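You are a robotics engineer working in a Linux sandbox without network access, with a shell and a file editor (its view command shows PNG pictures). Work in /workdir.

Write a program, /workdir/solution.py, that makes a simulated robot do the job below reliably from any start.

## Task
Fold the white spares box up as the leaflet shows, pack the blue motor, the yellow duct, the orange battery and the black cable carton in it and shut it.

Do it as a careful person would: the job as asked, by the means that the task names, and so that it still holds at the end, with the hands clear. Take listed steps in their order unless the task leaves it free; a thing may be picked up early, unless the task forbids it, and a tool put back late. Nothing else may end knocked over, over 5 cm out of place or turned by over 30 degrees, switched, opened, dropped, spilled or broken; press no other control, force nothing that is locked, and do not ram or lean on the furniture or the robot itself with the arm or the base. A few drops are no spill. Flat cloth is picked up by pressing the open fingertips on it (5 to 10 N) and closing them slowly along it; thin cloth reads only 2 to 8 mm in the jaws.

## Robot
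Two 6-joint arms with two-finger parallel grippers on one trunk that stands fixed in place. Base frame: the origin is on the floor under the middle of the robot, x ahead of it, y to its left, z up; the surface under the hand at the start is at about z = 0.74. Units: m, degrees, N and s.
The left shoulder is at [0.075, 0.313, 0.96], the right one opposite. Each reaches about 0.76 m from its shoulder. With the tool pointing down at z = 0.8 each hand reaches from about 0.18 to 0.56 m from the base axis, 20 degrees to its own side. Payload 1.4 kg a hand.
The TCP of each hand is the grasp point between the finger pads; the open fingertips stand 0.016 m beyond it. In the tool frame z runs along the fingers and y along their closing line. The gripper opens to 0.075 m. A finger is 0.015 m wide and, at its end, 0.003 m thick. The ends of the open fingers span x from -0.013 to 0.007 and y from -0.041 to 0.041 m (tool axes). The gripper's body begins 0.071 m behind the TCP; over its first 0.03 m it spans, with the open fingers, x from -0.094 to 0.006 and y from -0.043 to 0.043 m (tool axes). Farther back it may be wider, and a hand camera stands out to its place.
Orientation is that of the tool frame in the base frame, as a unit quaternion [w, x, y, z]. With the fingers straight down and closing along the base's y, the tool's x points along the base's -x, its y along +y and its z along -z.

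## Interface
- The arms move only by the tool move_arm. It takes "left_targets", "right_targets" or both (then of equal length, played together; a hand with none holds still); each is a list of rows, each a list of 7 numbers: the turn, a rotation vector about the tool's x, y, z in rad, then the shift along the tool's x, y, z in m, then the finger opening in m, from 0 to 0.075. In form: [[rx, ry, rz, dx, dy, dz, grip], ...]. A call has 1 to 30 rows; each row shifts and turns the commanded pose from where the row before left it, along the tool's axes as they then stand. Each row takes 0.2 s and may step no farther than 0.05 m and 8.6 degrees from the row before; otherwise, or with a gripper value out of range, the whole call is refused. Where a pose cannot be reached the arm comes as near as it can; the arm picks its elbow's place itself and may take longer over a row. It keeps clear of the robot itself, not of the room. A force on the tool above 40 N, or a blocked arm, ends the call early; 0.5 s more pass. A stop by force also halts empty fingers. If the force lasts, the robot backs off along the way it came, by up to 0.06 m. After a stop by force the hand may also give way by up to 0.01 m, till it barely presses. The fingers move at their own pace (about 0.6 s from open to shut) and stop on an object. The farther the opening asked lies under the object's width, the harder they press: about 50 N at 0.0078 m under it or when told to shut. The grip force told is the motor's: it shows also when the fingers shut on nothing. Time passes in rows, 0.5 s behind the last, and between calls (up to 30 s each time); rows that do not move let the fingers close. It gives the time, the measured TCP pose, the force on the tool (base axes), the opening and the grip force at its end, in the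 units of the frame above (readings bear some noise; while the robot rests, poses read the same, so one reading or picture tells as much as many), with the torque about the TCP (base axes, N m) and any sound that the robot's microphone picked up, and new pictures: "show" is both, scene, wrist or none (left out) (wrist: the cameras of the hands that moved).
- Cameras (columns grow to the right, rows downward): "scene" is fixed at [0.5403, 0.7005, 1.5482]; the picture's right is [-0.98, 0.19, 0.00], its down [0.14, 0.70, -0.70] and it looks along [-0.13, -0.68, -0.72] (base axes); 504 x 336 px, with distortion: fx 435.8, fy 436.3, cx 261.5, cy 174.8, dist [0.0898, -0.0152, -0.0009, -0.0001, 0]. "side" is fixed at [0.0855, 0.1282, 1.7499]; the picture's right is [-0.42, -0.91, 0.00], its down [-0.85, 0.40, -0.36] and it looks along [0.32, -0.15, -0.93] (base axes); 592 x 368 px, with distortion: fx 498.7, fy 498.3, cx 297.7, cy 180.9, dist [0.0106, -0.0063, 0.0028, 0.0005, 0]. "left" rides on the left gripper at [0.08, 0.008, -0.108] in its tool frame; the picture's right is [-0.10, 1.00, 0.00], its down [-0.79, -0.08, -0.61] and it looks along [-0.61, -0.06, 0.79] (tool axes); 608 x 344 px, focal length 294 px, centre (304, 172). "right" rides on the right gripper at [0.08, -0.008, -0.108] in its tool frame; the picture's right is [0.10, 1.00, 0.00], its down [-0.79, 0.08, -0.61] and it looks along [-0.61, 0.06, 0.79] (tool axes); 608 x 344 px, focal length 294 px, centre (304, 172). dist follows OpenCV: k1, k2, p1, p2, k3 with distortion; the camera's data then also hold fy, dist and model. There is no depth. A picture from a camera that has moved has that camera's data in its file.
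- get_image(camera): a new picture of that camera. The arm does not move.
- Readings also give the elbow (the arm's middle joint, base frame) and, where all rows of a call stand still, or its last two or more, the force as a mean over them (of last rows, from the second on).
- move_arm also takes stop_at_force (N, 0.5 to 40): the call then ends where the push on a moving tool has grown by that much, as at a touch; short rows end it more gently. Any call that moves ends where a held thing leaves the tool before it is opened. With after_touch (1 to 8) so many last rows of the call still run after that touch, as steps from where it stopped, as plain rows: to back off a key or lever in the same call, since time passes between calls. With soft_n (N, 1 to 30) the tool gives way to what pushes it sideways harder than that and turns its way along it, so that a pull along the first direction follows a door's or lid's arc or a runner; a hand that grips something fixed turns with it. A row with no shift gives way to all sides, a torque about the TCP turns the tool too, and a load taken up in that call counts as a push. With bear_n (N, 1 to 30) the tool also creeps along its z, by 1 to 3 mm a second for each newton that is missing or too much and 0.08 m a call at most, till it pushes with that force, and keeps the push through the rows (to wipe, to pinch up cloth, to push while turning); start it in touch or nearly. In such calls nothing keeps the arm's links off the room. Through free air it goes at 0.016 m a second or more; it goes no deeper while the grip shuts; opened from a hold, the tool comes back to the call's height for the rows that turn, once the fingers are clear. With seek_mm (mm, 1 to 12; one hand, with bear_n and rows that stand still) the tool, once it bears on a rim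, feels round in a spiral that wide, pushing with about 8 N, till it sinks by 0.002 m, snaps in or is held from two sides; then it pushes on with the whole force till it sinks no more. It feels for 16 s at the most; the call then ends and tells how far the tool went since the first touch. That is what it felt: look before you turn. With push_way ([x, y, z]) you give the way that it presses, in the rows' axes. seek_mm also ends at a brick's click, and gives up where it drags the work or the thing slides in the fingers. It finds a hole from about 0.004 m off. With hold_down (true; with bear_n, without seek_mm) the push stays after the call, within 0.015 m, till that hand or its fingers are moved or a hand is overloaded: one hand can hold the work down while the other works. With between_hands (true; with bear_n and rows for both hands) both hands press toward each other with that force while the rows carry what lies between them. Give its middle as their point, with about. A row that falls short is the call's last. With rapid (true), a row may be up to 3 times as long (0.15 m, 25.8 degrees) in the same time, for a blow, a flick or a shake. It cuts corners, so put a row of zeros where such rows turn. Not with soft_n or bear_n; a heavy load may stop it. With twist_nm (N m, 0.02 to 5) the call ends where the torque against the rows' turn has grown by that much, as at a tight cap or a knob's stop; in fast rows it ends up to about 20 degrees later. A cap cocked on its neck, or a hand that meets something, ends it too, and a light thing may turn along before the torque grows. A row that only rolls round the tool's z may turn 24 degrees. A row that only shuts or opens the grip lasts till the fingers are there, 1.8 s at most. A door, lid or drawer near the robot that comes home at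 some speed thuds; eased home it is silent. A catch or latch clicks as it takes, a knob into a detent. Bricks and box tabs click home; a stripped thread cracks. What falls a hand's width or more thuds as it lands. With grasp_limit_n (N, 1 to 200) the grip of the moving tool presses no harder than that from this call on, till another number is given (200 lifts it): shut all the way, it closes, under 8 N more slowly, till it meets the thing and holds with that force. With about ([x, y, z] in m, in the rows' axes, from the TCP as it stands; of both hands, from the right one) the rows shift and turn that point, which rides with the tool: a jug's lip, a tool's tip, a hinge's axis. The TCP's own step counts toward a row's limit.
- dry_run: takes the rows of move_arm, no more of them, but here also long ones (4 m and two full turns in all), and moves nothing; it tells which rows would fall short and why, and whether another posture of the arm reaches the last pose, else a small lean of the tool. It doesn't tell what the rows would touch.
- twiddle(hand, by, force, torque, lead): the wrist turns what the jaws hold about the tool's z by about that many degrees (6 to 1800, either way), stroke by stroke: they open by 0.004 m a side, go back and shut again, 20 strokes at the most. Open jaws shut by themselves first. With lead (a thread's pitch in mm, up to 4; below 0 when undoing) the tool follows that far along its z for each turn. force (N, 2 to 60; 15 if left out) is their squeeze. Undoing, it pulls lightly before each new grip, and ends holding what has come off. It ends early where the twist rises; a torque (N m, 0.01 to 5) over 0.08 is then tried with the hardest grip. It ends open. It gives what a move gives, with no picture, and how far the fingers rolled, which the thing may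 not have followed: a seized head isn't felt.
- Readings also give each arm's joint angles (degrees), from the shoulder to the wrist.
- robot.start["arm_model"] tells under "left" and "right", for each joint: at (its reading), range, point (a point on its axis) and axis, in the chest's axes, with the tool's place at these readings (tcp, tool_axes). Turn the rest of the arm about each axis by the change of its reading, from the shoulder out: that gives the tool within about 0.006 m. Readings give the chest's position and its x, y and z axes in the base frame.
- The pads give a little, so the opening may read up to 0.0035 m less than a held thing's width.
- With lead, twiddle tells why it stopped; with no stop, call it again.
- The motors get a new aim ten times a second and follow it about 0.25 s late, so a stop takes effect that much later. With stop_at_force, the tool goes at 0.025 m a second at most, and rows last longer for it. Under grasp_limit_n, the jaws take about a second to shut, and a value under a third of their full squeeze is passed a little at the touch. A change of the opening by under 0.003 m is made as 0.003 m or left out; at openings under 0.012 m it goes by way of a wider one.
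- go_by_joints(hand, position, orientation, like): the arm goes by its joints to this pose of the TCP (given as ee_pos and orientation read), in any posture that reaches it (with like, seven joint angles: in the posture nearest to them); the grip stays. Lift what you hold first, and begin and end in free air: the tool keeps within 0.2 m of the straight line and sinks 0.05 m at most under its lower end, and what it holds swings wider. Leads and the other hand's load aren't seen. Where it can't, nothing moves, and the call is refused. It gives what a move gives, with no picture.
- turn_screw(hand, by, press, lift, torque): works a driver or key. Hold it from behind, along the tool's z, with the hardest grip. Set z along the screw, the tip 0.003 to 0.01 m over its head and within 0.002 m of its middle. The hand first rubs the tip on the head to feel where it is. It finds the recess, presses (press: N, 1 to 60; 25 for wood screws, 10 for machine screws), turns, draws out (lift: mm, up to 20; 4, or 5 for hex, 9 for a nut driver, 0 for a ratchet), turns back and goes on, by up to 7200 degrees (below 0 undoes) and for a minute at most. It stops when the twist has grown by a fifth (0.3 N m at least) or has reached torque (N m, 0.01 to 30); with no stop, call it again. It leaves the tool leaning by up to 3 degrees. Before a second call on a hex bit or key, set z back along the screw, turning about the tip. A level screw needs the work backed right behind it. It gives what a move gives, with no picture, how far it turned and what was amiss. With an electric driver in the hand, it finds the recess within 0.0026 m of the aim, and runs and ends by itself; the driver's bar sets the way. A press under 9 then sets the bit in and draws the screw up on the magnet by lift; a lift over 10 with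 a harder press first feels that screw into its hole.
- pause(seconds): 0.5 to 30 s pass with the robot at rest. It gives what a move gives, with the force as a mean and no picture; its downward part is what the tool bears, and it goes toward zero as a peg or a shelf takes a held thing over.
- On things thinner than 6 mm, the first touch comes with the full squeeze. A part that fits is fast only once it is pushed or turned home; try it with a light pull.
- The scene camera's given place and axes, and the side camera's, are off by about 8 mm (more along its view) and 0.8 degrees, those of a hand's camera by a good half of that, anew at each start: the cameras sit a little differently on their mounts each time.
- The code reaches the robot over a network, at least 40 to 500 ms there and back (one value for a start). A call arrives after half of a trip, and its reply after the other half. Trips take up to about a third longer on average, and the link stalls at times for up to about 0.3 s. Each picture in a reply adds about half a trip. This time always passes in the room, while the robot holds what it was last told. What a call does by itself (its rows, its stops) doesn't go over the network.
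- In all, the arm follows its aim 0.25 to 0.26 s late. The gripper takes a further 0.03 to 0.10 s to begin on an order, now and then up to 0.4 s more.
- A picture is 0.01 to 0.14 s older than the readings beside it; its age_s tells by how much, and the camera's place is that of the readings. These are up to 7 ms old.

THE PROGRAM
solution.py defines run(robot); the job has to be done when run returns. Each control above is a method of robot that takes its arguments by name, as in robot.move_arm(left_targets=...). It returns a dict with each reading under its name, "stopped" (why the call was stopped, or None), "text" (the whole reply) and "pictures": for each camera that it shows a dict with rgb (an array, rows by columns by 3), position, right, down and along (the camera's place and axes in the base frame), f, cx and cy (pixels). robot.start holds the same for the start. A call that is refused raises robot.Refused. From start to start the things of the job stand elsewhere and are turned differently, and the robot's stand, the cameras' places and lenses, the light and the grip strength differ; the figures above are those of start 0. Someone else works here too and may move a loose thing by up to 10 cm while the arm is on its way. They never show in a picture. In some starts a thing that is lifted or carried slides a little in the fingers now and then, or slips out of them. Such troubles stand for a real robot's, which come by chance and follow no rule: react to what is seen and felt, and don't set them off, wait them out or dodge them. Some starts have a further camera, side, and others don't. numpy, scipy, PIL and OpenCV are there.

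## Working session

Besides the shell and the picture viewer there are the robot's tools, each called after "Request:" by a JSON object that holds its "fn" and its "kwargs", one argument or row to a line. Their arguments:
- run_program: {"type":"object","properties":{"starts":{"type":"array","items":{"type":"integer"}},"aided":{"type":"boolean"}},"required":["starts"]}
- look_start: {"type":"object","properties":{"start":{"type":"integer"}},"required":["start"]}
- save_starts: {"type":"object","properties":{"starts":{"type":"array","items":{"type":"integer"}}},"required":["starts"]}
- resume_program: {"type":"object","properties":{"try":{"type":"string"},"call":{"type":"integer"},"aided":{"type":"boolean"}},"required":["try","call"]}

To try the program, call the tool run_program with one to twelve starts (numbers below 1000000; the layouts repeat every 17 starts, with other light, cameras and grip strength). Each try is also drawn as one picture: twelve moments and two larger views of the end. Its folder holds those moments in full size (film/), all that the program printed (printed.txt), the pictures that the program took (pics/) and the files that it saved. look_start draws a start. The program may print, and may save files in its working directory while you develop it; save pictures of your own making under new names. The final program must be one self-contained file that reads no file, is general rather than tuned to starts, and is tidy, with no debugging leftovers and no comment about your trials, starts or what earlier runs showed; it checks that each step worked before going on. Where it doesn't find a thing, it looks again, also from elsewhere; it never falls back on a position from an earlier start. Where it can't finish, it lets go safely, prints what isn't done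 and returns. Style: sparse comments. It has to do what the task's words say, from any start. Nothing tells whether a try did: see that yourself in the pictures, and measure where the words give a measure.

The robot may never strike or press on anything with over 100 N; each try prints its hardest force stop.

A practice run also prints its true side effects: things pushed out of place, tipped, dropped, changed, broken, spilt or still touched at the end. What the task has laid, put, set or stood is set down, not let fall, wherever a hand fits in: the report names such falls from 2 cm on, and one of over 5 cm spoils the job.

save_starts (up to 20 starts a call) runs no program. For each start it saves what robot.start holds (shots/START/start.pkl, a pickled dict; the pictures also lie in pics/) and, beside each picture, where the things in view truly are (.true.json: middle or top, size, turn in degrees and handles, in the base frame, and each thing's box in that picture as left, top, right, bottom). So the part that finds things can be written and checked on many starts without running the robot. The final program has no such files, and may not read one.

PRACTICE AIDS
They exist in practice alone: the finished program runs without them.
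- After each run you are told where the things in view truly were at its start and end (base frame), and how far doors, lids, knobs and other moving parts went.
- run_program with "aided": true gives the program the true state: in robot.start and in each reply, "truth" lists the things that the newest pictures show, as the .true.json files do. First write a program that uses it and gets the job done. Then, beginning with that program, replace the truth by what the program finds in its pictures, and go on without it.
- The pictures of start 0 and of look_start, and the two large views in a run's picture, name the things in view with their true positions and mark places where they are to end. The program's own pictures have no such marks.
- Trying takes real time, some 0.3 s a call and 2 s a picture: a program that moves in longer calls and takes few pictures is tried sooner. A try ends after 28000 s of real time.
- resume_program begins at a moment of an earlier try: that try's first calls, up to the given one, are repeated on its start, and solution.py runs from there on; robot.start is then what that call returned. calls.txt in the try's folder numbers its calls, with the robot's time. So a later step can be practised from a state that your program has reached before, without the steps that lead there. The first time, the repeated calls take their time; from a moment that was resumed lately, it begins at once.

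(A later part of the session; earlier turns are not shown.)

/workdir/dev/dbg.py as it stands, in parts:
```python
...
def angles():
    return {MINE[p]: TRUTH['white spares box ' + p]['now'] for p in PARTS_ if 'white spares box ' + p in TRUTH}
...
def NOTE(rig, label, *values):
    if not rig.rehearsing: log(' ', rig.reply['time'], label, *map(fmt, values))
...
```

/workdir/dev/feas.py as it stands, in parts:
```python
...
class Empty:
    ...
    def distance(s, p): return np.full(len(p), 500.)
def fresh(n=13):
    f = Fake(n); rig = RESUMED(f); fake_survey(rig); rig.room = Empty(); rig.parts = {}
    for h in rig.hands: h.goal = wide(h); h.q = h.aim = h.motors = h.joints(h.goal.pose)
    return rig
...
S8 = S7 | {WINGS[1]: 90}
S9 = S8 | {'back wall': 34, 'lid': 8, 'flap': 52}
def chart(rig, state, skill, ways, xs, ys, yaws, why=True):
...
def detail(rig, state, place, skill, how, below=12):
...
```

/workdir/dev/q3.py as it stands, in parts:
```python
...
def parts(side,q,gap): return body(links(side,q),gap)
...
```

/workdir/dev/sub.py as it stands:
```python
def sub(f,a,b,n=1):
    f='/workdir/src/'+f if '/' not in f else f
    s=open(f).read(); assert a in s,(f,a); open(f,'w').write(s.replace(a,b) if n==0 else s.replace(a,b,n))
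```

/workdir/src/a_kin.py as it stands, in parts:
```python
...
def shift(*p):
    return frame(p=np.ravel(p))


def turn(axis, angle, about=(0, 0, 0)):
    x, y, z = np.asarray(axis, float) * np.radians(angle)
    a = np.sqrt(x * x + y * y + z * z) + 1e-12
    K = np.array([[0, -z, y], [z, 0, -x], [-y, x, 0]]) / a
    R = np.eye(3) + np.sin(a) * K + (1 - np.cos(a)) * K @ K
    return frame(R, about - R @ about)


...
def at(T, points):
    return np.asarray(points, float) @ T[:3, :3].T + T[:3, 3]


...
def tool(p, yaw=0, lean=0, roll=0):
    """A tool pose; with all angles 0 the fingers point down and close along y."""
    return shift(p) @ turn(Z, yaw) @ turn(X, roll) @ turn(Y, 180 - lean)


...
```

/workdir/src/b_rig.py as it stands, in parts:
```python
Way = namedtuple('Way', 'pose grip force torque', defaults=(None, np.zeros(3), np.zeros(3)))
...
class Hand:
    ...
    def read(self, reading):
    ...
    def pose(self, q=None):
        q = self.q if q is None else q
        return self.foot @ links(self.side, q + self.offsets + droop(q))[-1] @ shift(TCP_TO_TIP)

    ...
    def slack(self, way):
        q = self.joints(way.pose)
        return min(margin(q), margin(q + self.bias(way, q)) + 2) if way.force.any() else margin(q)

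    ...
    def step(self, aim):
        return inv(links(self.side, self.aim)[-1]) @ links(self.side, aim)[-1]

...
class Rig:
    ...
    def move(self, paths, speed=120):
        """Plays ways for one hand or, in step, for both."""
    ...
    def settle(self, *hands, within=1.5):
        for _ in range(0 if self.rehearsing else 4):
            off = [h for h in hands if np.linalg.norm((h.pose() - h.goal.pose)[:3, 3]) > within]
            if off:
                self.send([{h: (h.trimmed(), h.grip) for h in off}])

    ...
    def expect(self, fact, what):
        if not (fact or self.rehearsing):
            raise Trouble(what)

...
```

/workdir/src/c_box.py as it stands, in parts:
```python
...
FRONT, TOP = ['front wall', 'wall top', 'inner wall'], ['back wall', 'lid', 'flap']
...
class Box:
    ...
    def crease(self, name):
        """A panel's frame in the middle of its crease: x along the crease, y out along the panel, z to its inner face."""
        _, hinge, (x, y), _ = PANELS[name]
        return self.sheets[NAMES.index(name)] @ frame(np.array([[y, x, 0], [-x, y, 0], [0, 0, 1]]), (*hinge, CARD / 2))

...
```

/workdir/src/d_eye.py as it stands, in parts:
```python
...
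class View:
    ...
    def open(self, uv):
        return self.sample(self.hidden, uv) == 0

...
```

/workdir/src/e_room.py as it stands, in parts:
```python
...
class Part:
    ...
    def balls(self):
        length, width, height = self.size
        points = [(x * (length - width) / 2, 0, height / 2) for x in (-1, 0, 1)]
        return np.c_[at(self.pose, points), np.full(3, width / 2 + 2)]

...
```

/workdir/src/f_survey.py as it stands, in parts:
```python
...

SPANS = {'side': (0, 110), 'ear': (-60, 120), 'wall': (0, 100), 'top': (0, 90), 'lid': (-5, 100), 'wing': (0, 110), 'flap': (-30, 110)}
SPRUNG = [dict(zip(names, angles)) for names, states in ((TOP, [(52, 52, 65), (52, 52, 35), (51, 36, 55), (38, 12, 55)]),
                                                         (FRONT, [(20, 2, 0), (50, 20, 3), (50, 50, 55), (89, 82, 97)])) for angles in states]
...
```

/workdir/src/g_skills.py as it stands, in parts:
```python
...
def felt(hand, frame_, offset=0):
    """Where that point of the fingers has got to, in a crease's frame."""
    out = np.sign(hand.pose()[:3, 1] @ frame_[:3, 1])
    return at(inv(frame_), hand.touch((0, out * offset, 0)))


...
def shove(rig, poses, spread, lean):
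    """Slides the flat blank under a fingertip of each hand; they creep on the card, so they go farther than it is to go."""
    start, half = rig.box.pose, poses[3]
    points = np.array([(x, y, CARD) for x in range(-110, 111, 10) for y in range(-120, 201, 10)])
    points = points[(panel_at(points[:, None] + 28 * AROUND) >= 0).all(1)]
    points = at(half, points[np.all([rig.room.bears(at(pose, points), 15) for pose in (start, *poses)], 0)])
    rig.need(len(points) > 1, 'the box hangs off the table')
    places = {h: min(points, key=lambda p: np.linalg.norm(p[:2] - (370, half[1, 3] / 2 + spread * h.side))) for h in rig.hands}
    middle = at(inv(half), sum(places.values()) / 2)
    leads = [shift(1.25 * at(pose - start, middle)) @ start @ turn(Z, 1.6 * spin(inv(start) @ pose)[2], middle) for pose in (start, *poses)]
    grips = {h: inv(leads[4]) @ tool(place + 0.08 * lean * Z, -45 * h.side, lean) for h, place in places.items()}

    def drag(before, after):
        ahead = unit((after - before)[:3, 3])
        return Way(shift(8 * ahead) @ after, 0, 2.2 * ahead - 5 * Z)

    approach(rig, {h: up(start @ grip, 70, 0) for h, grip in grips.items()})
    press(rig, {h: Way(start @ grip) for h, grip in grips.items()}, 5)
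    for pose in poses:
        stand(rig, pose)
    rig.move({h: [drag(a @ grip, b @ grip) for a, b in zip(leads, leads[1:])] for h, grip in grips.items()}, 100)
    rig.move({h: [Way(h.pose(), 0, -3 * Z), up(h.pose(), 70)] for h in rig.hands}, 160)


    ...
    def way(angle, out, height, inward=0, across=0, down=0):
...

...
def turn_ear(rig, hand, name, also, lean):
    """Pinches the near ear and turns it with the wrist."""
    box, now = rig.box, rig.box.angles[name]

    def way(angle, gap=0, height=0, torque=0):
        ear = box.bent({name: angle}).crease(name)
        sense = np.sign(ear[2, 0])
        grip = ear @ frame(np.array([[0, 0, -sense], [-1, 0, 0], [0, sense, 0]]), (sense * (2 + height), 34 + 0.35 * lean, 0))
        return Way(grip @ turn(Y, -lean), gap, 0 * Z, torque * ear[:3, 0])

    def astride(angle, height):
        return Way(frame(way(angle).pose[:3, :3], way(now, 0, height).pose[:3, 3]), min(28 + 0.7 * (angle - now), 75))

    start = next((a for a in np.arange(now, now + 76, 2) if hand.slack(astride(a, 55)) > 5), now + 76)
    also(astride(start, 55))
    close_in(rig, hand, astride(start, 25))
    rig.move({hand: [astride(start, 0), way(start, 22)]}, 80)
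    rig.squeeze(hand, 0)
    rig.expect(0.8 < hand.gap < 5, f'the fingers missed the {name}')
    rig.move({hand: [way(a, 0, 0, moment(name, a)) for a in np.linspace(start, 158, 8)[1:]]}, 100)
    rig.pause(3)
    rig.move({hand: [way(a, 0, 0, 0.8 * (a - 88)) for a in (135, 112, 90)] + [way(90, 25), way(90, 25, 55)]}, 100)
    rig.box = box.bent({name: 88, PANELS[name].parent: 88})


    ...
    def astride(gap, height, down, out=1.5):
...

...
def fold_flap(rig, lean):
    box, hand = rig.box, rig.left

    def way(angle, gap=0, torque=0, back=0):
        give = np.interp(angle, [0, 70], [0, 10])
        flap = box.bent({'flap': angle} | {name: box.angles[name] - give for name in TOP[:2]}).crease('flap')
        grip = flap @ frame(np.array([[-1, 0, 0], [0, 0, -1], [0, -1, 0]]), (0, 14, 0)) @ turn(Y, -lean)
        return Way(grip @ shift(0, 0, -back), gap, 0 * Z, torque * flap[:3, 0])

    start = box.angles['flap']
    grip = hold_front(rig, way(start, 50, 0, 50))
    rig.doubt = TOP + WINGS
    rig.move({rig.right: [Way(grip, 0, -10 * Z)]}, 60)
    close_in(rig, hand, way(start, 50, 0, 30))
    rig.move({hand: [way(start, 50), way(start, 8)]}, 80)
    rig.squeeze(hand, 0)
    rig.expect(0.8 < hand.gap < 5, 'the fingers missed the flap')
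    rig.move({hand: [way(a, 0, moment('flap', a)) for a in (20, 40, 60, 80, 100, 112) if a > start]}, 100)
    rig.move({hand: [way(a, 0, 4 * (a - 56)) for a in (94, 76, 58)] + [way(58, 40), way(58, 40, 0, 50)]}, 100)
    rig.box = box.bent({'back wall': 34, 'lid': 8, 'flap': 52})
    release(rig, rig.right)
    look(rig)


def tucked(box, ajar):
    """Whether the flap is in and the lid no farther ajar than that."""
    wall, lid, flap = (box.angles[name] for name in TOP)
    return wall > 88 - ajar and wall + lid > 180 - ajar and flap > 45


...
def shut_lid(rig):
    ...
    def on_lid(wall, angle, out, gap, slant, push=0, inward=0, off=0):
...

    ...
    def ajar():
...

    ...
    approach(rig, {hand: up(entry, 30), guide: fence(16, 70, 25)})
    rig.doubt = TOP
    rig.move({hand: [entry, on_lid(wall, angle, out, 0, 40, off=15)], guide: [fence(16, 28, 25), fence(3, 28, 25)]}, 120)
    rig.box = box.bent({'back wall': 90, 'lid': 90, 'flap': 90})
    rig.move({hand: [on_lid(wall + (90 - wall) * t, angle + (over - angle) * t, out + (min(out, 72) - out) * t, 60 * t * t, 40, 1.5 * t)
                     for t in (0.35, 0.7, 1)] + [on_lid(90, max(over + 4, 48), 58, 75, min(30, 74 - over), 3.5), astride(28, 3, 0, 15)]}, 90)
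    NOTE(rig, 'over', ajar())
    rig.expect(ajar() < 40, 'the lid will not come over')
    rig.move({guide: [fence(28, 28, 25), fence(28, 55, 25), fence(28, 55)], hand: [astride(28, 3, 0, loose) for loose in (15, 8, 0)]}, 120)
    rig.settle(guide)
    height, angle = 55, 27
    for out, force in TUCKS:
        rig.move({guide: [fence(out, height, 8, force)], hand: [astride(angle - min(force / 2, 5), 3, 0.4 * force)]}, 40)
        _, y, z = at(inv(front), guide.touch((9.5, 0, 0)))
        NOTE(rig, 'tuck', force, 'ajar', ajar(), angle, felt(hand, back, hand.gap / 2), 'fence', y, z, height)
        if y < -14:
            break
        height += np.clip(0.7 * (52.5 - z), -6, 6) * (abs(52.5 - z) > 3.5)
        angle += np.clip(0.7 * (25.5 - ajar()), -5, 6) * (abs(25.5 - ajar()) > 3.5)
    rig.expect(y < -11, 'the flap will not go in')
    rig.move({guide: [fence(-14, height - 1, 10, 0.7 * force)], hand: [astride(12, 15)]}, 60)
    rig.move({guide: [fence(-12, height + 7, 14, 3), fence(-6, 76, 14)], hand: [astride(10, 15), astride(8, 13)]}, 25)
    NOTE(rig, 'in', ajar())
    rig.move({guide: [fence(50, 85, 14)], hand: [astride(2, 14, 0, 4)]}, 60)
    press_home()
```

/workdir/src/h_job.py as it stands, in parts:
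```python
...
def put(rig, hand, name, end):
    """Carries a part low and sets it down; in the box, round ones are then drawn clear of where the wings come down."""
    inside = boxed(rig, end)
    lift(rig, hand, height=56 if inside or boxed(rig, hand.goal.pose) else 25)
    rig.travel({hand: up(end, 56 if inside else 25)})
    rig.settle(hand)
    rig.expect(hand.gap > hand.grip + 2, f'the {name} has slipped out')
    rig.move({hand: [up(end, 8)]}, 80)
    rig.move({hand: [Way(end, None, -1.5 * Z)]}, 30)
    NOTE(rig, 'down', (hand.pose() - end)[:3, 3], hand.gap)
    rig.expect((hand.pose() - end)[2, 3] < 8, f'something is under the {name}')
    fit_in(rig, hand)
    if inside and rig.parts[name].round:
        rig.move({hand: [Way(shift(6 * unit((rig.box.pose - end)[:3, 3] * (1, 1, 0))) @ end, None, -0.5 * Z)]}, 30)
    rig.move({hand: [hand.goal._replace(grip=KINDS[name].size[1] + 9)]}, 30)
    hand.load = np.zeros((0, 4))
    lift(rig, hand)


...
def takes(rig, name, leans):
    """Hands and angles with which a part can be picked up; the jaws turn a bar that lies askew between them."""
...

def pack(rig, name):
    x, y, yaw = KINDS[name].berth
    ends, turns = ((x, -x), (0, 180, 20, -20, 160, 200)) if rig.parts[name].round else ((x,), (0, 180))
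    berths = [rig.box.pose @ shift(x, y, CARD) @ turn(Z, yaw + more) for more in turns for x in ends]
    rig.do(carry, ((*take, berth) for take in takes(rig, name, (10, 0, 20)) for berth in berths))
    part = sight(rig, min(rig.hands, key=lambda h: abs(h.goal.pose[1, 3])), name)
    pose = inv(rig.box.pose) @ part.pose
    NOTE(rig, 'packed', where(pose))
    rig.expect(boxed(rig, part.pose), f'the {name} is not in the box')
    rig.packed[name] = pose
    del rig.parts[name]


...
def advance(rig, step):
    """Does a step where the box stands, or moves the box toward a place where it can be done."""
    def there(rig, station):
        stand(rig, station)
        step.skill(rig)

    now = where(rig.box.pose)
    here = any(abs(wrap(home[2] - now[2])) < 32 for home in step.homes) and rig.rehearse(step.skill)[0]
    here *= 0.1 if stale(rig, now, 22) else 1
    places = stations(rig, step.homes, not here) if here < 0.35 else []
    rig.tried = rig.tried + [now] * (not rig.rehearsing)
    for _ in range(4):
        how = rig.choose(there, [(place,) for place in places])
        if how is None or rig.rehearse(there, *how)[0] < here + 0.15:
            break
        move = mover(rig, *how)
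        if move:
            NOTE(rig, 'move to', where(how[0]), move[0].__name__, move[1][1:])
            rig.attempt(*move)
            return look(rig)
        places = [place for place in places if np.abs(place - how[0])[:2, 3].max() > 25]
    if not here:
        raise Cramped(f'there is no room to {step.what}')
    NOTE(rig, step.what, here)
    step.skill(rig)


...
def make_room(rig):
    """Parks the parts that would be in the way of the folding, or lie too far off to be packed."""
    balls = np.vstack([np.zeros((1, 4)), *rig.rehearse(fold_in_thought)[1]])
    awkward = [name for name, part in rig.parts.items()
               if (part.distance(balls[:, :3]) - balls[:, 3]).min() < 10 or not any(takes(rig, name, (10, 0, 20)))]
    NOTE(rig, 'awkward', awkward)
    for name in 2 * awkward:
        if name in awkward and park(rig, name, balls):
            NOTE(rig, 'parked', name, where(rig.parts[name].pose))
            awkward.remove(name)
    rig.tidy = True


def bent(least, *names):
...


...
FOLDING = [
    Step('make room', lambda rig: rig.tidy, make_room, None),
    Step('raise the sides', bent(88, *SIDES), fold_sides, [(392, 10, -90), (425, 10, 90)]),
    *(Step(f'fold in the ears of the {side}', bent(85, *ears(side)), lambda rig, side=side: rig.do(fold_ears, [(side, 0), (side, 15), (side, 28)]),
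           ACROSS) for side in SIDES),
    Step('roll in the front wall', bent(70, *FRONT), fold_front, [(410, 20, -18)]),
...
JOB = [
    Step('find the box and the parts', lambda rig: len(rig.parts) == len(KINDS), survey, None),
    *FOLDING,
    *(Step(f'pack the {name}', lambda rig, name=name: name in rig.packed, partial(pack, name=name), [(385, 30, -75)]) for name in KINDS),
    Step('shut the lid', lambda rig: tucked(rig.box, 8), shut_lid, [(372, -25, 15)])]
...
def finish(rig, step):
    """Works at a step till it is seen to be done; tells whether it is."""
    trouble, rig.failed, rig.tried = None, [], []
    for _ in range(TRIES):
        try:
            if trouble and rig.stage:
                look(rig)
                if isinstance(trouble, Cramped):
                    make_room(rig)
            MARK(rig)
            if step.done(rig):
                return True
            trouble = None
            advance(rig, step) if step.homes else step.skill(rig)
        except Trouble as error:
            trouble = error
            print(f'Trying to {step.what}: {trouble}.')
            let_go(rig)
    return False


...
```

```bash
cd /workdir; python3 - <<'E'
exec(open('/workdir/dev/sub.py').read())
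sub('g_skills.py', "shift(1.25 * at(pose - start, middle)) @ start @ turn(Z, 1.6 *", "shift(1.2 * at(pose - start, middle)) @ start @ turn(Z, 1.4 *")
sub('g_skills.py', """        give = np.interp(angle, [0, 70], [0, 10])
        flap = box.bent({'flap': angle} | {name: box.angles[name] - give for name in TOP[:2]}).crease('flap')
""", """        wall, lid = (np.interp(angle, [start, 70], [box.angles[name], end]) for name, end in zip(TOP, (33, -2)))
        flap = box.bent(dict(zip(TOP, (wall, lid, angle)))).crease('flap')
""")
sub('g_skills.py', "for a in (20, 40, 60, 80, 100, 112) if a > start]", "for a in (0, 20, 40, 60, 80, 100, 112) if a > start + 5]")
sub('g_skills.py', "rig.box = box.bent({'back wall': 34, 'lid': 8, 'flap': 52})", "rig.box = box.bent({'back wall': box.angles['back wall'] - 9, 'lid': box.angles['lid'] / 2 + 3, 'flap': 53})")
sub('g_skills.py', '''    """Whether the flap is in and the lid no farther ajar than that."""
    wall, lid, flap = (box.angles[name] for name in TOP)
    return wall > 88 - ajar and wall + lid > 180 - ajar and flap > 45
''', '''    """Whether the lid is no farther ajar than that; it springs open unless its flap is in."""
    wall, lid = box.angles['back wall'], box.angles['lid']
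    return wall > 88 - ajar and wall + lid > 180 - ajar
''')
sub('g_skills.py', "hand: [astride(28, 3, 0, loose) for loose in (15, 8, 0)]}, 120)\n    rig.settle(guide)\n",
    "hand: [on_lid(90, 62, 58, 75, slant, 3) for slant in (22, 29, 35)]}, 120)\n    rig.settle(guide)\n    NOTE(rig, 'behind', ajar(), felt(hand, back, hand.gap / 2))\n    rig.expect(felt(hand, back, hand.gap / 2)[2] < 39, 'a finger is caught on the hinge')\n")
sub('g_skills.py', "        angle += np.clip(0.7 * (25.5 - ajar()), -5, 6) * (abs(25.5 - ajar()) > 3.5)\n",
    "        angle = max(angle + np.clip(0.7 * (25.5 - ajar()), -5, 6) * (abs(25.5 - ajar()) > 3.5), 17)\n")
sub('g_skills.py', "    rig.expect(0.8 < hand.gap < 5, f'the fingers missed the {name}')\n    rig.move({hand: [way(a, 0, 0, moment",
    "    NOTE(rig, 'ear', now, start, lean, hand.gap, felt(hand, box.bent({name: start}).crease(name)))\n    rig.expect(0.8 < hand.gap < 5, f'the fingers missed the {name}')\n    rig.move({hand: [way(a, 0, 0, moment")
sub('f_survey.py', "[(52, 52, 65), (52, 52, 35), (51, 36, 55), (38, 12, 55)]", "[(52, 52, 65), (52, 52, 30), (53, 55, -15), (51, 36, 55), (38, 12, 55)]")
sub('f_survey.py', "'flap': (-30, 110)", "'flap': (-40, 110)")
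sub('h_job.py', "(hand.pose() - end)[2, 3] < 8,", "(hand.pose() - end)[2, 3] < 13,")
sub('h_job.py', "for take in takes(rig, name, (10, 0, 20)) for berth in berths))", "for take in takes(rig, name, (10, 0, 20, 30)) for berth in berths))")
sub('h_job.py', '''def pack(rig, name):''', '''def handy(rig, name):
    """Whether a part can be picked up and lifted over the walls."""
    above = at(rig.parts[name].pose, 63 * Z)
    return any(hand.slack(Way(tool(above, yaw, lean))) > 4 for _, hand, yaw, lean in takes(rig, name, (10, 0, 20)))


def pack(rig, name):''')
sub('h_job.py', "if (part.distance(balls[:, :3]) - balls[:, 3]).min() < 10 or not any(takes(rig, name, (10, 0, 20)))]",
    "if name in JOB[rig.stage].what or (part.distance(balls[:, :3]) - balls[:, 3]).min() < 10 or not handy(rig, name)]")
sub('h_job.py', "if here < 0.35 else []", "if here < (0.35 if rig.tried else 0.65) else []")
sub('h_job.py', """            advance(rig, step) if step.homes else step.skill(rig)
""", """            flat_flap = step is JOB[-1] and not (FOLDING[-1].done(rig) or tucked(rig.box, 16))
            advance(rig, FOLDING[-1] if flat_flap else step) if step.homes else step.skill(rig)
""")
E
export OMP_NUM_THREADS=1 OPENBLAS_NUM_THREADS=1; ./mk.sh; cat > dev/p50.py <<'E'
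exec(open('/workdir/dev/feas.py').read())
rig = fresh()
chart(rig, S8 | {'back wall': 53, 'lid': 57, 'flap': -26}, fold_flap, [(35,), (25,), (45,)], range(330, 440, 20), range(-60, 61, 30), (-30, -15, 0, 15))
chart(rig, S8 | {'back wall': 52, 'lid': 50, 'flap': 20}, fold_flap, [(35,), (25,), (45,)], range(330, 440, 20), range(-60, 61, 30), (-30, -15, 0, 15))
chart(rig, S9 | {'flap': 55}, shut_lid, [()], range(330, 440, 20), range(-80, 41, 30), (-5, 5, 15, 25))
chart(rig, S9 | {'back wall': 45, 'lid': 30, 'flap': 55}, shut_lid, [()], range(330, 440, 20), range(-80, 41, 30), (-5, 5, 15, 25))
E
python3 dev/p50.py; cat dev/vt.py | head -30
```

```text
      yaw -30      yaw -15      yaw 0        yaw 15      ys [-60, -30, 0, 30, 60]
 330  # # # # #    # # # # #    2 . . . .    . . . . .
 350  # # # # #    # # # # #    5 6 6 6 6    . . . . .
 370  # # # # #    # # # # #    # # # # #    . 2 2 2 2
 390  # # # # #    # # # # #    # # # # #    2 3 3 3 7
 410  # # # # #    # # # # #    # # # # #    2 3 3 6 #
 430  # # # # #    # # # # #    # # # # #    2 3 5 8 .
    [('an arm would come @fold_flap:1748', 33), ('the left hand cann@fold_flap:1748', 2), ('an arm would come @fold_flap:1745', 2), ('an arm would come @approach:48', 1), ('the right hand can@approach:48', 1)]
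      yaw -30      yaw -15      yaw 0        yaw 15      ys [-60, -30, 0, 30, 60]
 330  2 2 2 2 2    . . . 2 2    . . . . .    . . . . .
 350  2 2 2 2 2    . . . 2 2    . . . . .    . . . . .
 370  2 2 2 2 2    . . . . 2    . . . . .    . . . . .
 390  2 2 2 2 2    . . . . 2    . . . . .    . . . . .
 410  2 2 2 2 2    . . . 2 2    . . . . .    . . . . .
 430  2 2 2 2 2    . . . 2 2    . . . . .    . . . . .
    [('an arm would come @fold_flap:1745', 45), ('the left hand cann@approach:48', 33), ('an arm would come @approach:48', 24), ('an arm would come @fold_flap:1741', 14), ('an arm would come @fold_flap:1743', 2)]
      yaw -5       yaw 5        yaw 15       yaw 25      ys [-80, -50, -20, 10, 40]
 330  2 . . . .    # # 5 . .    6 6 7 7 8    . . . . .
 350  5 . . . .    # # 8 . .    # # 8 8 8    # 8 7 5 3
 370  7 . . . .    # # # 3 .    # 8 7 7 7    8 7 5 4 3
 390  9 . . . .    9 9 8 6 .    8 7 6 5 5    6 5 4 3 3
 410  7 2 . . .    7 7 7 7 2    6 5 4 4 4    5 3 3 3 3
 430  5 3 . . .    6 5 6 5 3    4 3 3 3 3    3 3 3 3 2
    [('an arm would come @shut_lid:1816', 61), ('the right hand can@shut_lid:1816', 23), ('the right hand can@approach:48', 10), ('an arm would come @shut_lid:1825', 5), ('an arm would come @shut_lid:1824', 3)]
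      yaw -5       yaw 5        yaw 15       yaw 25      ys [-80, -50, -20, 10, 40]
 330  2 . . . .    # # 5 . .    6 6 7 7 8    . . . . .
 350  5 . . . .    # # 8 . .    # # 8 8 8    # 8 7 5 5
 370  7 . . . .    # # # 3 .    # 8 7 7 7    8 7 5 4 3
 390  9 . . . .    9 9 8 6 .    8 7 6 5 5    6 5 4 3 3
 410  7 2 . . .    7 7 7 7 2    6 5 4 4 4    5 3 3 3 3
 430  5 3 . . .    6 5 6 5 3    4 3 3 3 3    3 3 3 3 2
    [('an arm would come @shut_lid:1816', 62), ('the right hand can@shut_lid:1816', 23), ('the right hand can@approach:48', 10), ('an arm would come @shut_lid:1825', 5), ('an arm would come @shut_lid:1824', 5)]
"""re-evaluates saved looks; usage: vt.py [-a] globs"""
exec(open('/workdir/dev/vl.py').read().split("\nif __name__")[0])
from multiprocessing import Pool
def one(job):
    path,drop=job
    rig,views,guess,box,true=load_look(path)
    if true is None: return None
    views=[v for v in views if v.name!=drop]
    t=rig.reply['time']; a=angles()
    fresh=[MINE[p] for p in PARTS_ if TRUTH.get('white spares box '+p,{}).get('when',-9)>=t-0.1]
    box,share=seen_box(rig,views,guess)
    off=where(inv(true.pose)@box.pose); err={n:box.angles[n]-a[n] for n in fresh}
    bad=[f'{SHORT[n]} {box.angles[n]:.0f}/{a[n]:.0f}(g{guess.angles[n]:.0f})' for n in err if abs(err[n])>(3 if n in SIDES else 5)]
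    return path,drop,share,off,bad,{n:err[n] for n in err if n in rig.doubt}
paths=sorted(p for g in sys.argv[1:] if g!='-a' for p in glob.glob(g))
with Pool(2) as P: R=[r for r in P.map(one,[(p,d) for p in paths for d in ('','side')]) if r]
for path,drop,share,off,bad,_ in R:
    if bad or np.abs(off).max()>3 or share<0.6 or '-a' in sys.argv: _print(path[5:],drop,f'{share:.2f}',off,*bad)
_print(len(R),'looks; rms off',np.sqrt(np.mean([r[3]**2 for r in R],0)),'share',np.percentile([100*r[2] for r in R],[0,10,50]))
_print(*[f'{SHORT[n]} {np.median(e):.1f}±{np.median(np.abs(e-np.median(e)))*1.5:.1f}' for n in NAMES[1:] for e in [np.array([r[5][n] for r in R if n in r[5]])] if len(e)])
```

```bash
cd /workdir; export OMP_NUM_THREADS=1 OPENBLAS_NUM_THREADS=1; cat > dev/p50.py <<'E'
exec(open('/workdir/dev/feas.py').read())
rig = fresh()
for st in ((52,50,20),(52,52,35)):
  S = S8 | dict(zip(TOP, st))
  detail(rig, S, (380,0,-30), fold_flap, (35,), 8)
  chart(rig, S, fold_flap, [(35,), (25,), (45,), (55,), (10,)], range(350, 440, 40), range(-60, 61, 30), (-55,-45,-35, -25, -15))
E
python3 dev/p50.py; python3 dev/vt.py -a runs/072_start17/look_01209.0.pkl runs/075_start37/look_01042.5.pkl runs/075_start38/look_01148.9.pkl runs/075_start43/look_01296.2.pkl
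```

```text
fold_flap (380, 0, -30) (35)
    cl:61 hands -9.5 ('wrist', 'fore')
    cl:62 told -25.8 ('palm', 'fore')
    cl:69 left box -19.2 ('wrist', 'flap')
      yaw -55      yaw -45      yaw -35      yaw -25      yaw -15     ys [-60, -30, 0, 30, 60]
 350  2 2 2 2 2    2 2 2 2 2    2 2 2 2 2    2 2 2 2 2    2 2 2 2 2
 390  2 2 2 2 2    2 2 2 2 2    2 2 2 2 2    2 2 2 2 2    2 2 2 2 2
 430  2 2 2 2 2    2 2 2 2 2    2 2 2 2 2    2 2 2 2 2    2 2 2 2 2
    [('an arm would come @approach:48', 71), ('an arm would come @fold_flap:1745', 4)]
fold_flap (380, 0, -30) (35)
    cl:61 hands -25.3 ('wrist', 'fore')
    cl:62 told -57.1 ('wrist', 'fore')
    cl:69 left box -16.3 ('palm', 'lid')
      yaw -55      yaw -45      yaw -35      yaw -25      yaw -15     ys [-60, -30, 0, 30, 60]
 350  . . . . .    . . . . .    . . . . .    . . . . .    . . . . .
 390  . . . . .    . . . . .    . . . . .    . . . . .    . . . . .
 430  . . . . .    . . . . .    . . . . .    . . . . .    . . . . .
    [('an arm would come @approach:48', 65), ('the left hand cann@approach:48', 10)]
072_start17/look_01209.0.pkl  0.57 [1.9 0.9 0.1] BW 75/52(g90) LID 101/50(g90) FL 54/32(g90)
072_start17/look_01209.0.pkl side 0.50 [2.  0.9 0.3]
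075_start37/look_01042.5.pkl  0.67 [ 0.7 -0.   0.4] LB 96/89(g96) LID 114/50(g90) FL 96/-5(g90)
075_start37/look_01042.5.pkl side 0.67 [0.9 1.  0.6] LB 96/89(g96) BW 71/52(g90) LID 102/50(g90) FL 45/-5(g90)
075_start38/look_01148.9.pkl  0.67 [ 1.6  0.3 -0.3] LB 95/88(g97) LID 52/57(g90)
075_start38/look_01148.9.pkl side 0.63 [ 1.7  0.1 -0.2] LB 95/88(g97) FL -31/-26(g90)
075_start43/look_01296.2.pkl  0.78 [ 1.4 -1.6 -0.1] LID 101/95(g90) FL 36/85(g90)
075_start43/look_01296.2.pkl side 0.70 [ 1.6 -0.5 -0.5] LID 100/95(g90) FL 56/85(g90)
8 looks; rms off [1.5 0.9 0.4] share [50.4 55.  66.8]
BW 1.9±7.1 LID 5.5±15.3 FL -0.6±37.0
```

```bash
cd /workdir && cat mk.sh && wc -l src/*.py && ls dev && ls runs | tail -15
```

```text
#!/bin/bash
cat src/[a-z]_*.py dev/dbg.py "$@" > solution.py
  172 src/a_kin.py
  380 src/b_rig.py
  127 src/c_box.py
  160 src/d_eye.py
  153 src/e_room.py
  230 src/f_survey.py
  606 src/g_skills.py
  272 src/h_job.py
 2100 total
a2.py
a3.py
cheat.py
clear.py
dbg.py
e.py
e1.py
e2.py
e3.py
e4.py
e5.py
f1.py
f10.py
f2.py
f3.py
f4.py
f5.py
f6.py
f7.py
f8.py
f9.py
fake.py
feas.py
fit0.py
g0.py
j.py
kin.py
layouts.py
lib.py
mark.py
mont.py
motion.py
p.py
p50.py
probe.npz
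q.py
q2.py
q3.py
q4.py
q5.py
q6.py
q7.py
q8.py
r.py
raw.py
shut_ok.py
shv.py
snap.py
stiff.py
stop5.py
sub.py
sum.py
t.py
t1.py
tips.py
top.py
v1.py
v2.py
v3.py
v4.py
v5.py
v6.py
v7.py
v8.py
v9.py
vl.py
vp.py
vt.py
072_start33
073_start0
074_start3
075_start34
075_start35
075_start36
075_start37
075_start38
075_start39
075_start41
075_start42
075_start43
075_start44
075_start49
075_start50
```

```bash
cd /workdir && cat src/h_job.py
```

```text
# ---- carrying the parts ----

def sight(rig, hand, name):
    if rig.rehearsing:
        return rig.parts[name]
    rig.pause(0.5)
    part = find_part(rig, [rig.view(camera) for camera in (*rig.eyes, hand.name)], name)
    rig.parts[name] = part or seek(rig, name)
    rig.expect(part, f'the {name} is not where it was')
    return part


def fit_in(rig, hand):
    """Rehearses whether the fingers and their load fit between the box's walls and what is packed."""
    if rig.rehearsing:
        balls = np.vstack([*hand.body()[:2], np.c_[at(hand.pose(), hand.load[:, :3]), hand.load[:, 3]]])
        balls = balls[balls[:, 2] > TABLE + 12]
        things = [rig.box, *(Part(name, rig.box.pose @ pose) for name, pose in rig.packed.items())]
        rig.need(0.3 + min((thing.distance(balls[:, :3]) - balls[:, 3]).min() for thing in things) / 5, 'the fingers would not fit')


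def pick(rig, name, hand, yaw, lean):
    was = rig.parts[name]
    width = was.size[1]
    grip = tool(at(was.pose, 7 * Z), yaw, lean)
    rig.travel({hand: up(grip @ shift(0, 0, -35), 35, min(width + 36, 75)), rig.other(hand): wide(rig.other(hand))})
    part = sight(rig, hand, name)
    moved = where(part.pose) - where(was.pose)
    rig.expect(np.hypot(*moved[:2]) < 15 and (part.round or abs(wrap(moved[2], 180)) < 12), f'the {name} has moved')
    grip = shift(*moved[:2], 0) @ grip
    rig.held = name
    close_in(rig, hand, up(grip, 30))
    rig.move({hand: [grip]}, 100)
    fit_in(rig, hand)
    rig.squeeze(hand, width - 7)
    rig.expect(-4.5 < hand.gap - width < 5, f'the fingers missed the {name}')
    points = Part(name, inv(tool(7 * Z, 0, lean))).points()
    hand.load = np.c_[points, np.zeros(len(points))]
    return grip


def boxed(rig, pose):
    return (np.abs(at(inv(rig.box.pose), pose[:3, 3])[:2]) < (95, 52)).all()


def put(rig, hand, name, end):
    """Carries a part low and sets it down; in the box, round ones are then drawn clear of where the wings come down."""
    inside = boxed(rig, end)
    lift(rig, hand, height=56 if inside or boxed(rig, hand.goal.pose) else 25)
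    rig.travel({hand: up(end, 56 if inside else 25)})
    rig.settle(hand)
    rig.expect(hand.gap > hand.grip + 2, f'the {name} has slipped out')
    rig.move({hand: [up(end, 8)]}, 80)
    rig.move({hand: [Way(end, None, -1.5 * Z)]}, 30)
    NOTE(rig, 'down', (hand.pose() - end)[:3, 3], hand.gap)
    rig.expect((hand.pose() - end)[2, 3] < 13, f'something is under the {name}')
    fit_in(rig, hand)
    if inside and rig.parts[name].round:
        rig.move({hand: [Way(shift(6 * unit((rig.box.pose - end)[:3, 3] * (1, 1, 0))) @ end, None, -0.5 * Z)]}, 30)
    rig.move({hand: [hand.goal._replace(grip=KINDS[name].size[1] + 9)]}, 30)
    hand.load = np.zeros((0, 4))
    lift(rig, hand)


def carry(rig, name, hand, yaw, lean, target):
    start = pick(rig, name, hand, yaw, lean)
    try:
        put(rig, hand, name, target @ tool(7 * Z, 0, lean))
    except Trouble:
        if len(hand.load) and hand.gap > hand.grip + 2 and not rig.rehearsing:
            put(rig, hand, name, start)
        raise
    rig.parts[name], rig.held = Part(name, target), None


def takes(rig, name, leans):
    """Hands and angles with which a part can be picked up; the jaws turn a bar that lies askew between them."""
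    part = rig.parts[name]
    for lean in leans:
        for hand in sorted(rig.hands, key=lambda h: -h.side * part.pose[1, 3]):
            ahead = heading(part.pose[:3, 3] - hand.shoulder)
            along = ahead + wrap(where(part.pose)[2] - ahead, 180)
            yaws = ([ahead + a for a in (0, 25, -25, 50, -50, 80, -80)] if part.round else
                    [a + b for b in (0, 15, -15, 30, -30) for a in (along, along + 180)])
            how = rig.choose(pick, [(name, hand, yaw, lean) for yaw in yaws])
            if how:
                yield how


def handy(rig, name):
    """Whether a part can be picked up and lifted over the walls."""
    above = at(rig.parts[name].pose, 63 * Z)
    return any(hand.slack(Way(tool(above, yaw, lean))) > 4 for _, hand, yaw, lean in takes(rig, name, (10, 0, 20)))


def pack(rig, name):
    x, y, yaw = KINDS[name].berth
    ends, turns = ((x, -x), (0, 180, 20, -20, 160, 200)) if rig.parts[name].round else ((x,), (0, 180))
    berths = [rig.box.pose @ shift(x, y, CARD) @ turn(Z, yaw + more) for more in turns for x in ends]
    rig.do(carry, ((*take, berth) for take in takes(rig, name, (10, 0, 20, 30)) for berth in berths))
    part = sight(rig, min(rig.hands, key=lambda h: abs(h.goal.pose[1, 3])), name)
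    pose = inv(rig.box.pose) @ part.pose
    NOTE(rig, 'packed', where(pose))
    rig.expect(boxed(rig, part.pose), f'the {name} is not in the box')
    rig.packed[name] = pose
    del rig.parts[name]


def park(rig, name, balls):
    """Sets a part down on bare table, clear of the balls; tells whether it could."""
    part, clear = rig.parts[name], np.ones(GRID.shape[:2], np.uint8)
    for ball, square in zip(balls, (balls[:, 3] + 12) ** 2 - (balls[:, 2] - TABLE - part.size[2]).clip(0) ** 2):
        if square > 0:
            cv2.circle(clear, tuple(map(int, cell(ball)[::-1])), round(np.sqrt(square) / CELL), 0, -1)
    spare = np.min([CELL * cv2.distanceTransform(clear, cv2.DIST_L2, 5), rig.room.apart - 15, apart_from(rig.box) - 10]
                   + [apart_from(other) - 20 for other in rig.parts.values() if other is not part], 0) - part.size[0] / 2
    free = rig.room.bare & rig.room.bears(FLOOR, 15 + part.size[0] / 2) & (spare > 5)

    def ways():
        for take in takes(rig, name, (10, 0, 20, 30, -20, 40, 48, -30)):
            hand, places = take[1], GRID[::4, ::4][free[::4, ::4]]
            reach = np.linalg.norm(places - hand.shoulder[:2], axis=1)
            cost = np.abs(reach - 340) + 0.6 * np.linalg.norm(places - part.pose[:2, 3], axis=1) - 4 * spare[cell(places)].clip(0, 20)
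            for place in places[np.argsort(cost + 1e4 * (reach > 470))][:min(25, (reach <= 470).sum())]:
                yield *take, spot(*place, heading(place - hand.shoulder[:2]))

    how = rig.choose(carry, ways())
    if how:
        rig.attempt(carry, how)
    return bool(how)


# ---- the job ----

TRIES = 24
Step = namedtuple('Step', 'what done skill homes')


def stale(rig, place, within):
    """Whether the step has been begun three times with the box about there."""
    return sum(np.hypot(*(place - old)[:2]) < within and abs(wrap(place[2] - old[2])) < within / 3 for old in rig.tried) > 2


def stations(rig, homes, again):
    """Places for the box about those that suit a step, the nearest first; stale ones come last, if at all."""
    now = where(rig.box.pose)
    offsets = (np.array(list(np.ndindex(17, 5, 5))) - (8, 2, 2)) * (11, 28, 10)
    places = np.vstack([home + offsets for home in homes])
    cost = np.linalg.norm(np.tile(offsets, (len(homes), 1)) * (1, 1, 2.5), axis=1)
    cost += 0.3 * np.linalg.norm(np.c_[places[:, :2] - now[:2], 2.5 * wrap(places[:, 2] - now[2])], axis=1)
    old = np.array([stale(rig, place, 40) for place in places])
    return [spot(*places[k]) for k in np.argsort(cost + 1e4 * old) if again or not old[k]]


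def advance(rig, step):
    """Does a step where the box stands, or moves the box toward a place where it can be done."""
    def there(rig, station):
        stand(rig, station)
        step.skill(rig)

    now = where(rig.box.pose)
    here = any(abs(wrap(home[2] - now[2])) < 32 for home in step.homes) and rig.rehearse(step.skill)[0]
    here *= 0.1 if stale(rig, now, 22) else 1
    places = stations(rig, step.homes, not here) if here < (0.35 if rig.tried else 0.65) else []
    rig.tried = rig.tried + [now] * (not rig.rehearsing)
    for _ in range(4):
        how = rig.choose(there, [(place,) for place in places])
        if how is None or rig.rehearse(there, *how)[0] < here + 0.15:
            break
        move = mover(rig, *how)
        if move:
            NOTE(rig, 'move to', where(how[0]), move[0].__name__, move[1][1:])
            rig.attempt(*move)
            return look(rig)
        places = [place for place in places if np.abs(place - how[0])[:2, 3].max() > 25]
    if not here:
        raise Cramped(f'there is no room to {step.what}')
    NOTE(rig, step.what, here)
    step.skill(rig)


def fold_in_thought(rig):
    rig.parts = {}
    for step in FOLDING[max(rig.stage - 1, 0):]:
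        for _ in range(6):
            if step.homes and not step.done(rig):
                advance(rig, step)


def make_room(rig):
    """Parks the parts that would be in the way of the folding, or lie too far off to be packed."""
    balls = np.vstack([np.zeros((1, 4)), *rig.rehearse(fold_in_thought)[1]])
    awkward = [name for name, part in rig.parts.items()
               if name in JOB[rig.stage].what or (part.distance(balls[:, :3]) - balls[:, 3]).min() < 10 or not handy(rig, name)]
    NOTE(rig, 'awkward', awkward)
    for name in 2 * awkward:
        if name in awkward and park(rig, name, balls):
            NOTE(rig, 'parked', name, where(rig.parts[name].pose))
            awkward.remove(name)
    rig.tidy = True


def bent(least, *names):
    return lambda rig: min(rig.box.angles[name] for name in names) >= least


ACROSS, ALONG = [(392, 10, -90), (392, 10, 90)], [(390, -10, 0)]
FOLDING = [
    Step('make room', lambda rig: rig.tidy, make_room, None),
    Step('raise the sides', bent(88, *SIDES), fold_sides, [(392, 10, -90), (425, 10, 90)]),
    *(Step(f'fold in the ears of the {side}', bent(85, *ears(side)), lambda rig, side=side: rig.do(fold_ears, [(side, 0), (side, 15), (side, 28)]),
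           ACROSS) for side in SIDES),
    Step('roll in the front wall', bent(70, *FRONT), fold_front, [(410, 20, -18)]),
    Step('raise the lid', bent(22, 'back wall'), raise_lid, ALONG),
    Step('fold the left wing', bent(85, WINGS[0]), lambda rig: rig.do(fold_wing, [(WINGS[0], a) for a in (24, 30, 18)]), [(436, -55, 0)]),
    Step('fold the right wing', bent(85, WINGS[1]), lambda rig: rig.do(fold_wing, [(WINGS[1], a) for a in (30, 24, 36)]), [(365, -30, 32)]),
    Step('fold the flap', bent(40, 'flap'), lambda rig: rig.do(fold_flap, [(35,), (25,), (45,)]), [(380, 0, -15)])]
JOB = [
    Step('find the box and the parts', lambda rig: len(rig.parts) == len(KINDS), survey, None),
    *FOLDING,
    *(Step(f'pack the {name}', lambda rig, name=name: name in rig.packed, partial(pack, name=name), [(385, 30, -75)]) for name in KINDS),
    Step('shut the lid', lambda rig: tucked(rig.box, 8), shut_lid, [(372, -25, 15)])]


def let_go(rig):
    """Eases off, opens the fingers and draws both hands back."""
    order = sorted(rig.hands, key=lambda h: h.goal.force[2], reverse=True)
    for hand in order:
        rig.anchor(hand)
    for hand in order:
        pose, grip = hand.pose(), min(hand.gap + 14 * (hand.gap > hand.grip + 0.5), 75)
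        back = pose @ shift(0, 0, -40)
        for way in (Way(pose, grip), back, up(back, 40).pose):
            with suppress(Trouble):
                if pose[2, 3] < TABLE + 160:
                    rig.move({hand: [way if isinstance(way, Way) else hand.pose(hand.nearest(way))]}, 100)
        hand.load = np.zeros((0, 4))
    rig.held = None


def finish(rig, step):
    """Works at a step till it is seen to be done; tells whether it is."""
    trouble, rig.failed, rig.tried = None, [], []
    for _ in range(TRIES):
        try:
            if trouble and rig.stage:
                look(rig)
                if isinstance(trouble, Cramped):
                    make_room(rig)
            MARK(rig)
            if step.done(rig):
                return True
            trouble = None
            flat_flap = step is JOB[-1] and not (FOLDING[-1].done(rig) or tucked(rig.box, 16))
            advance(rig, FOLDING[-1] if flat_flap else step) if step.homes else step.skill(rig)
        except Trouble as error:
            trouble = error
            print(f'Trying to {step.what}: {trouble}.')
            let_go(rig)
    return False


def run(robot):
    rig = RESUMED(robot)
    while rig.stage < len(JOB) and finish(rig, JOB[rig.stage]):
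        rig.stage += 1
    with suppress(Trouble):
        rig.travel({hand: wide(hand) for hand in rig.hands})
    undone = [step.what for step in JOB[rig.stage:]]
    print('Not done: ' + ', '.join(undone) + '.' if undone else 'The box is folded, packed and shut.')
```

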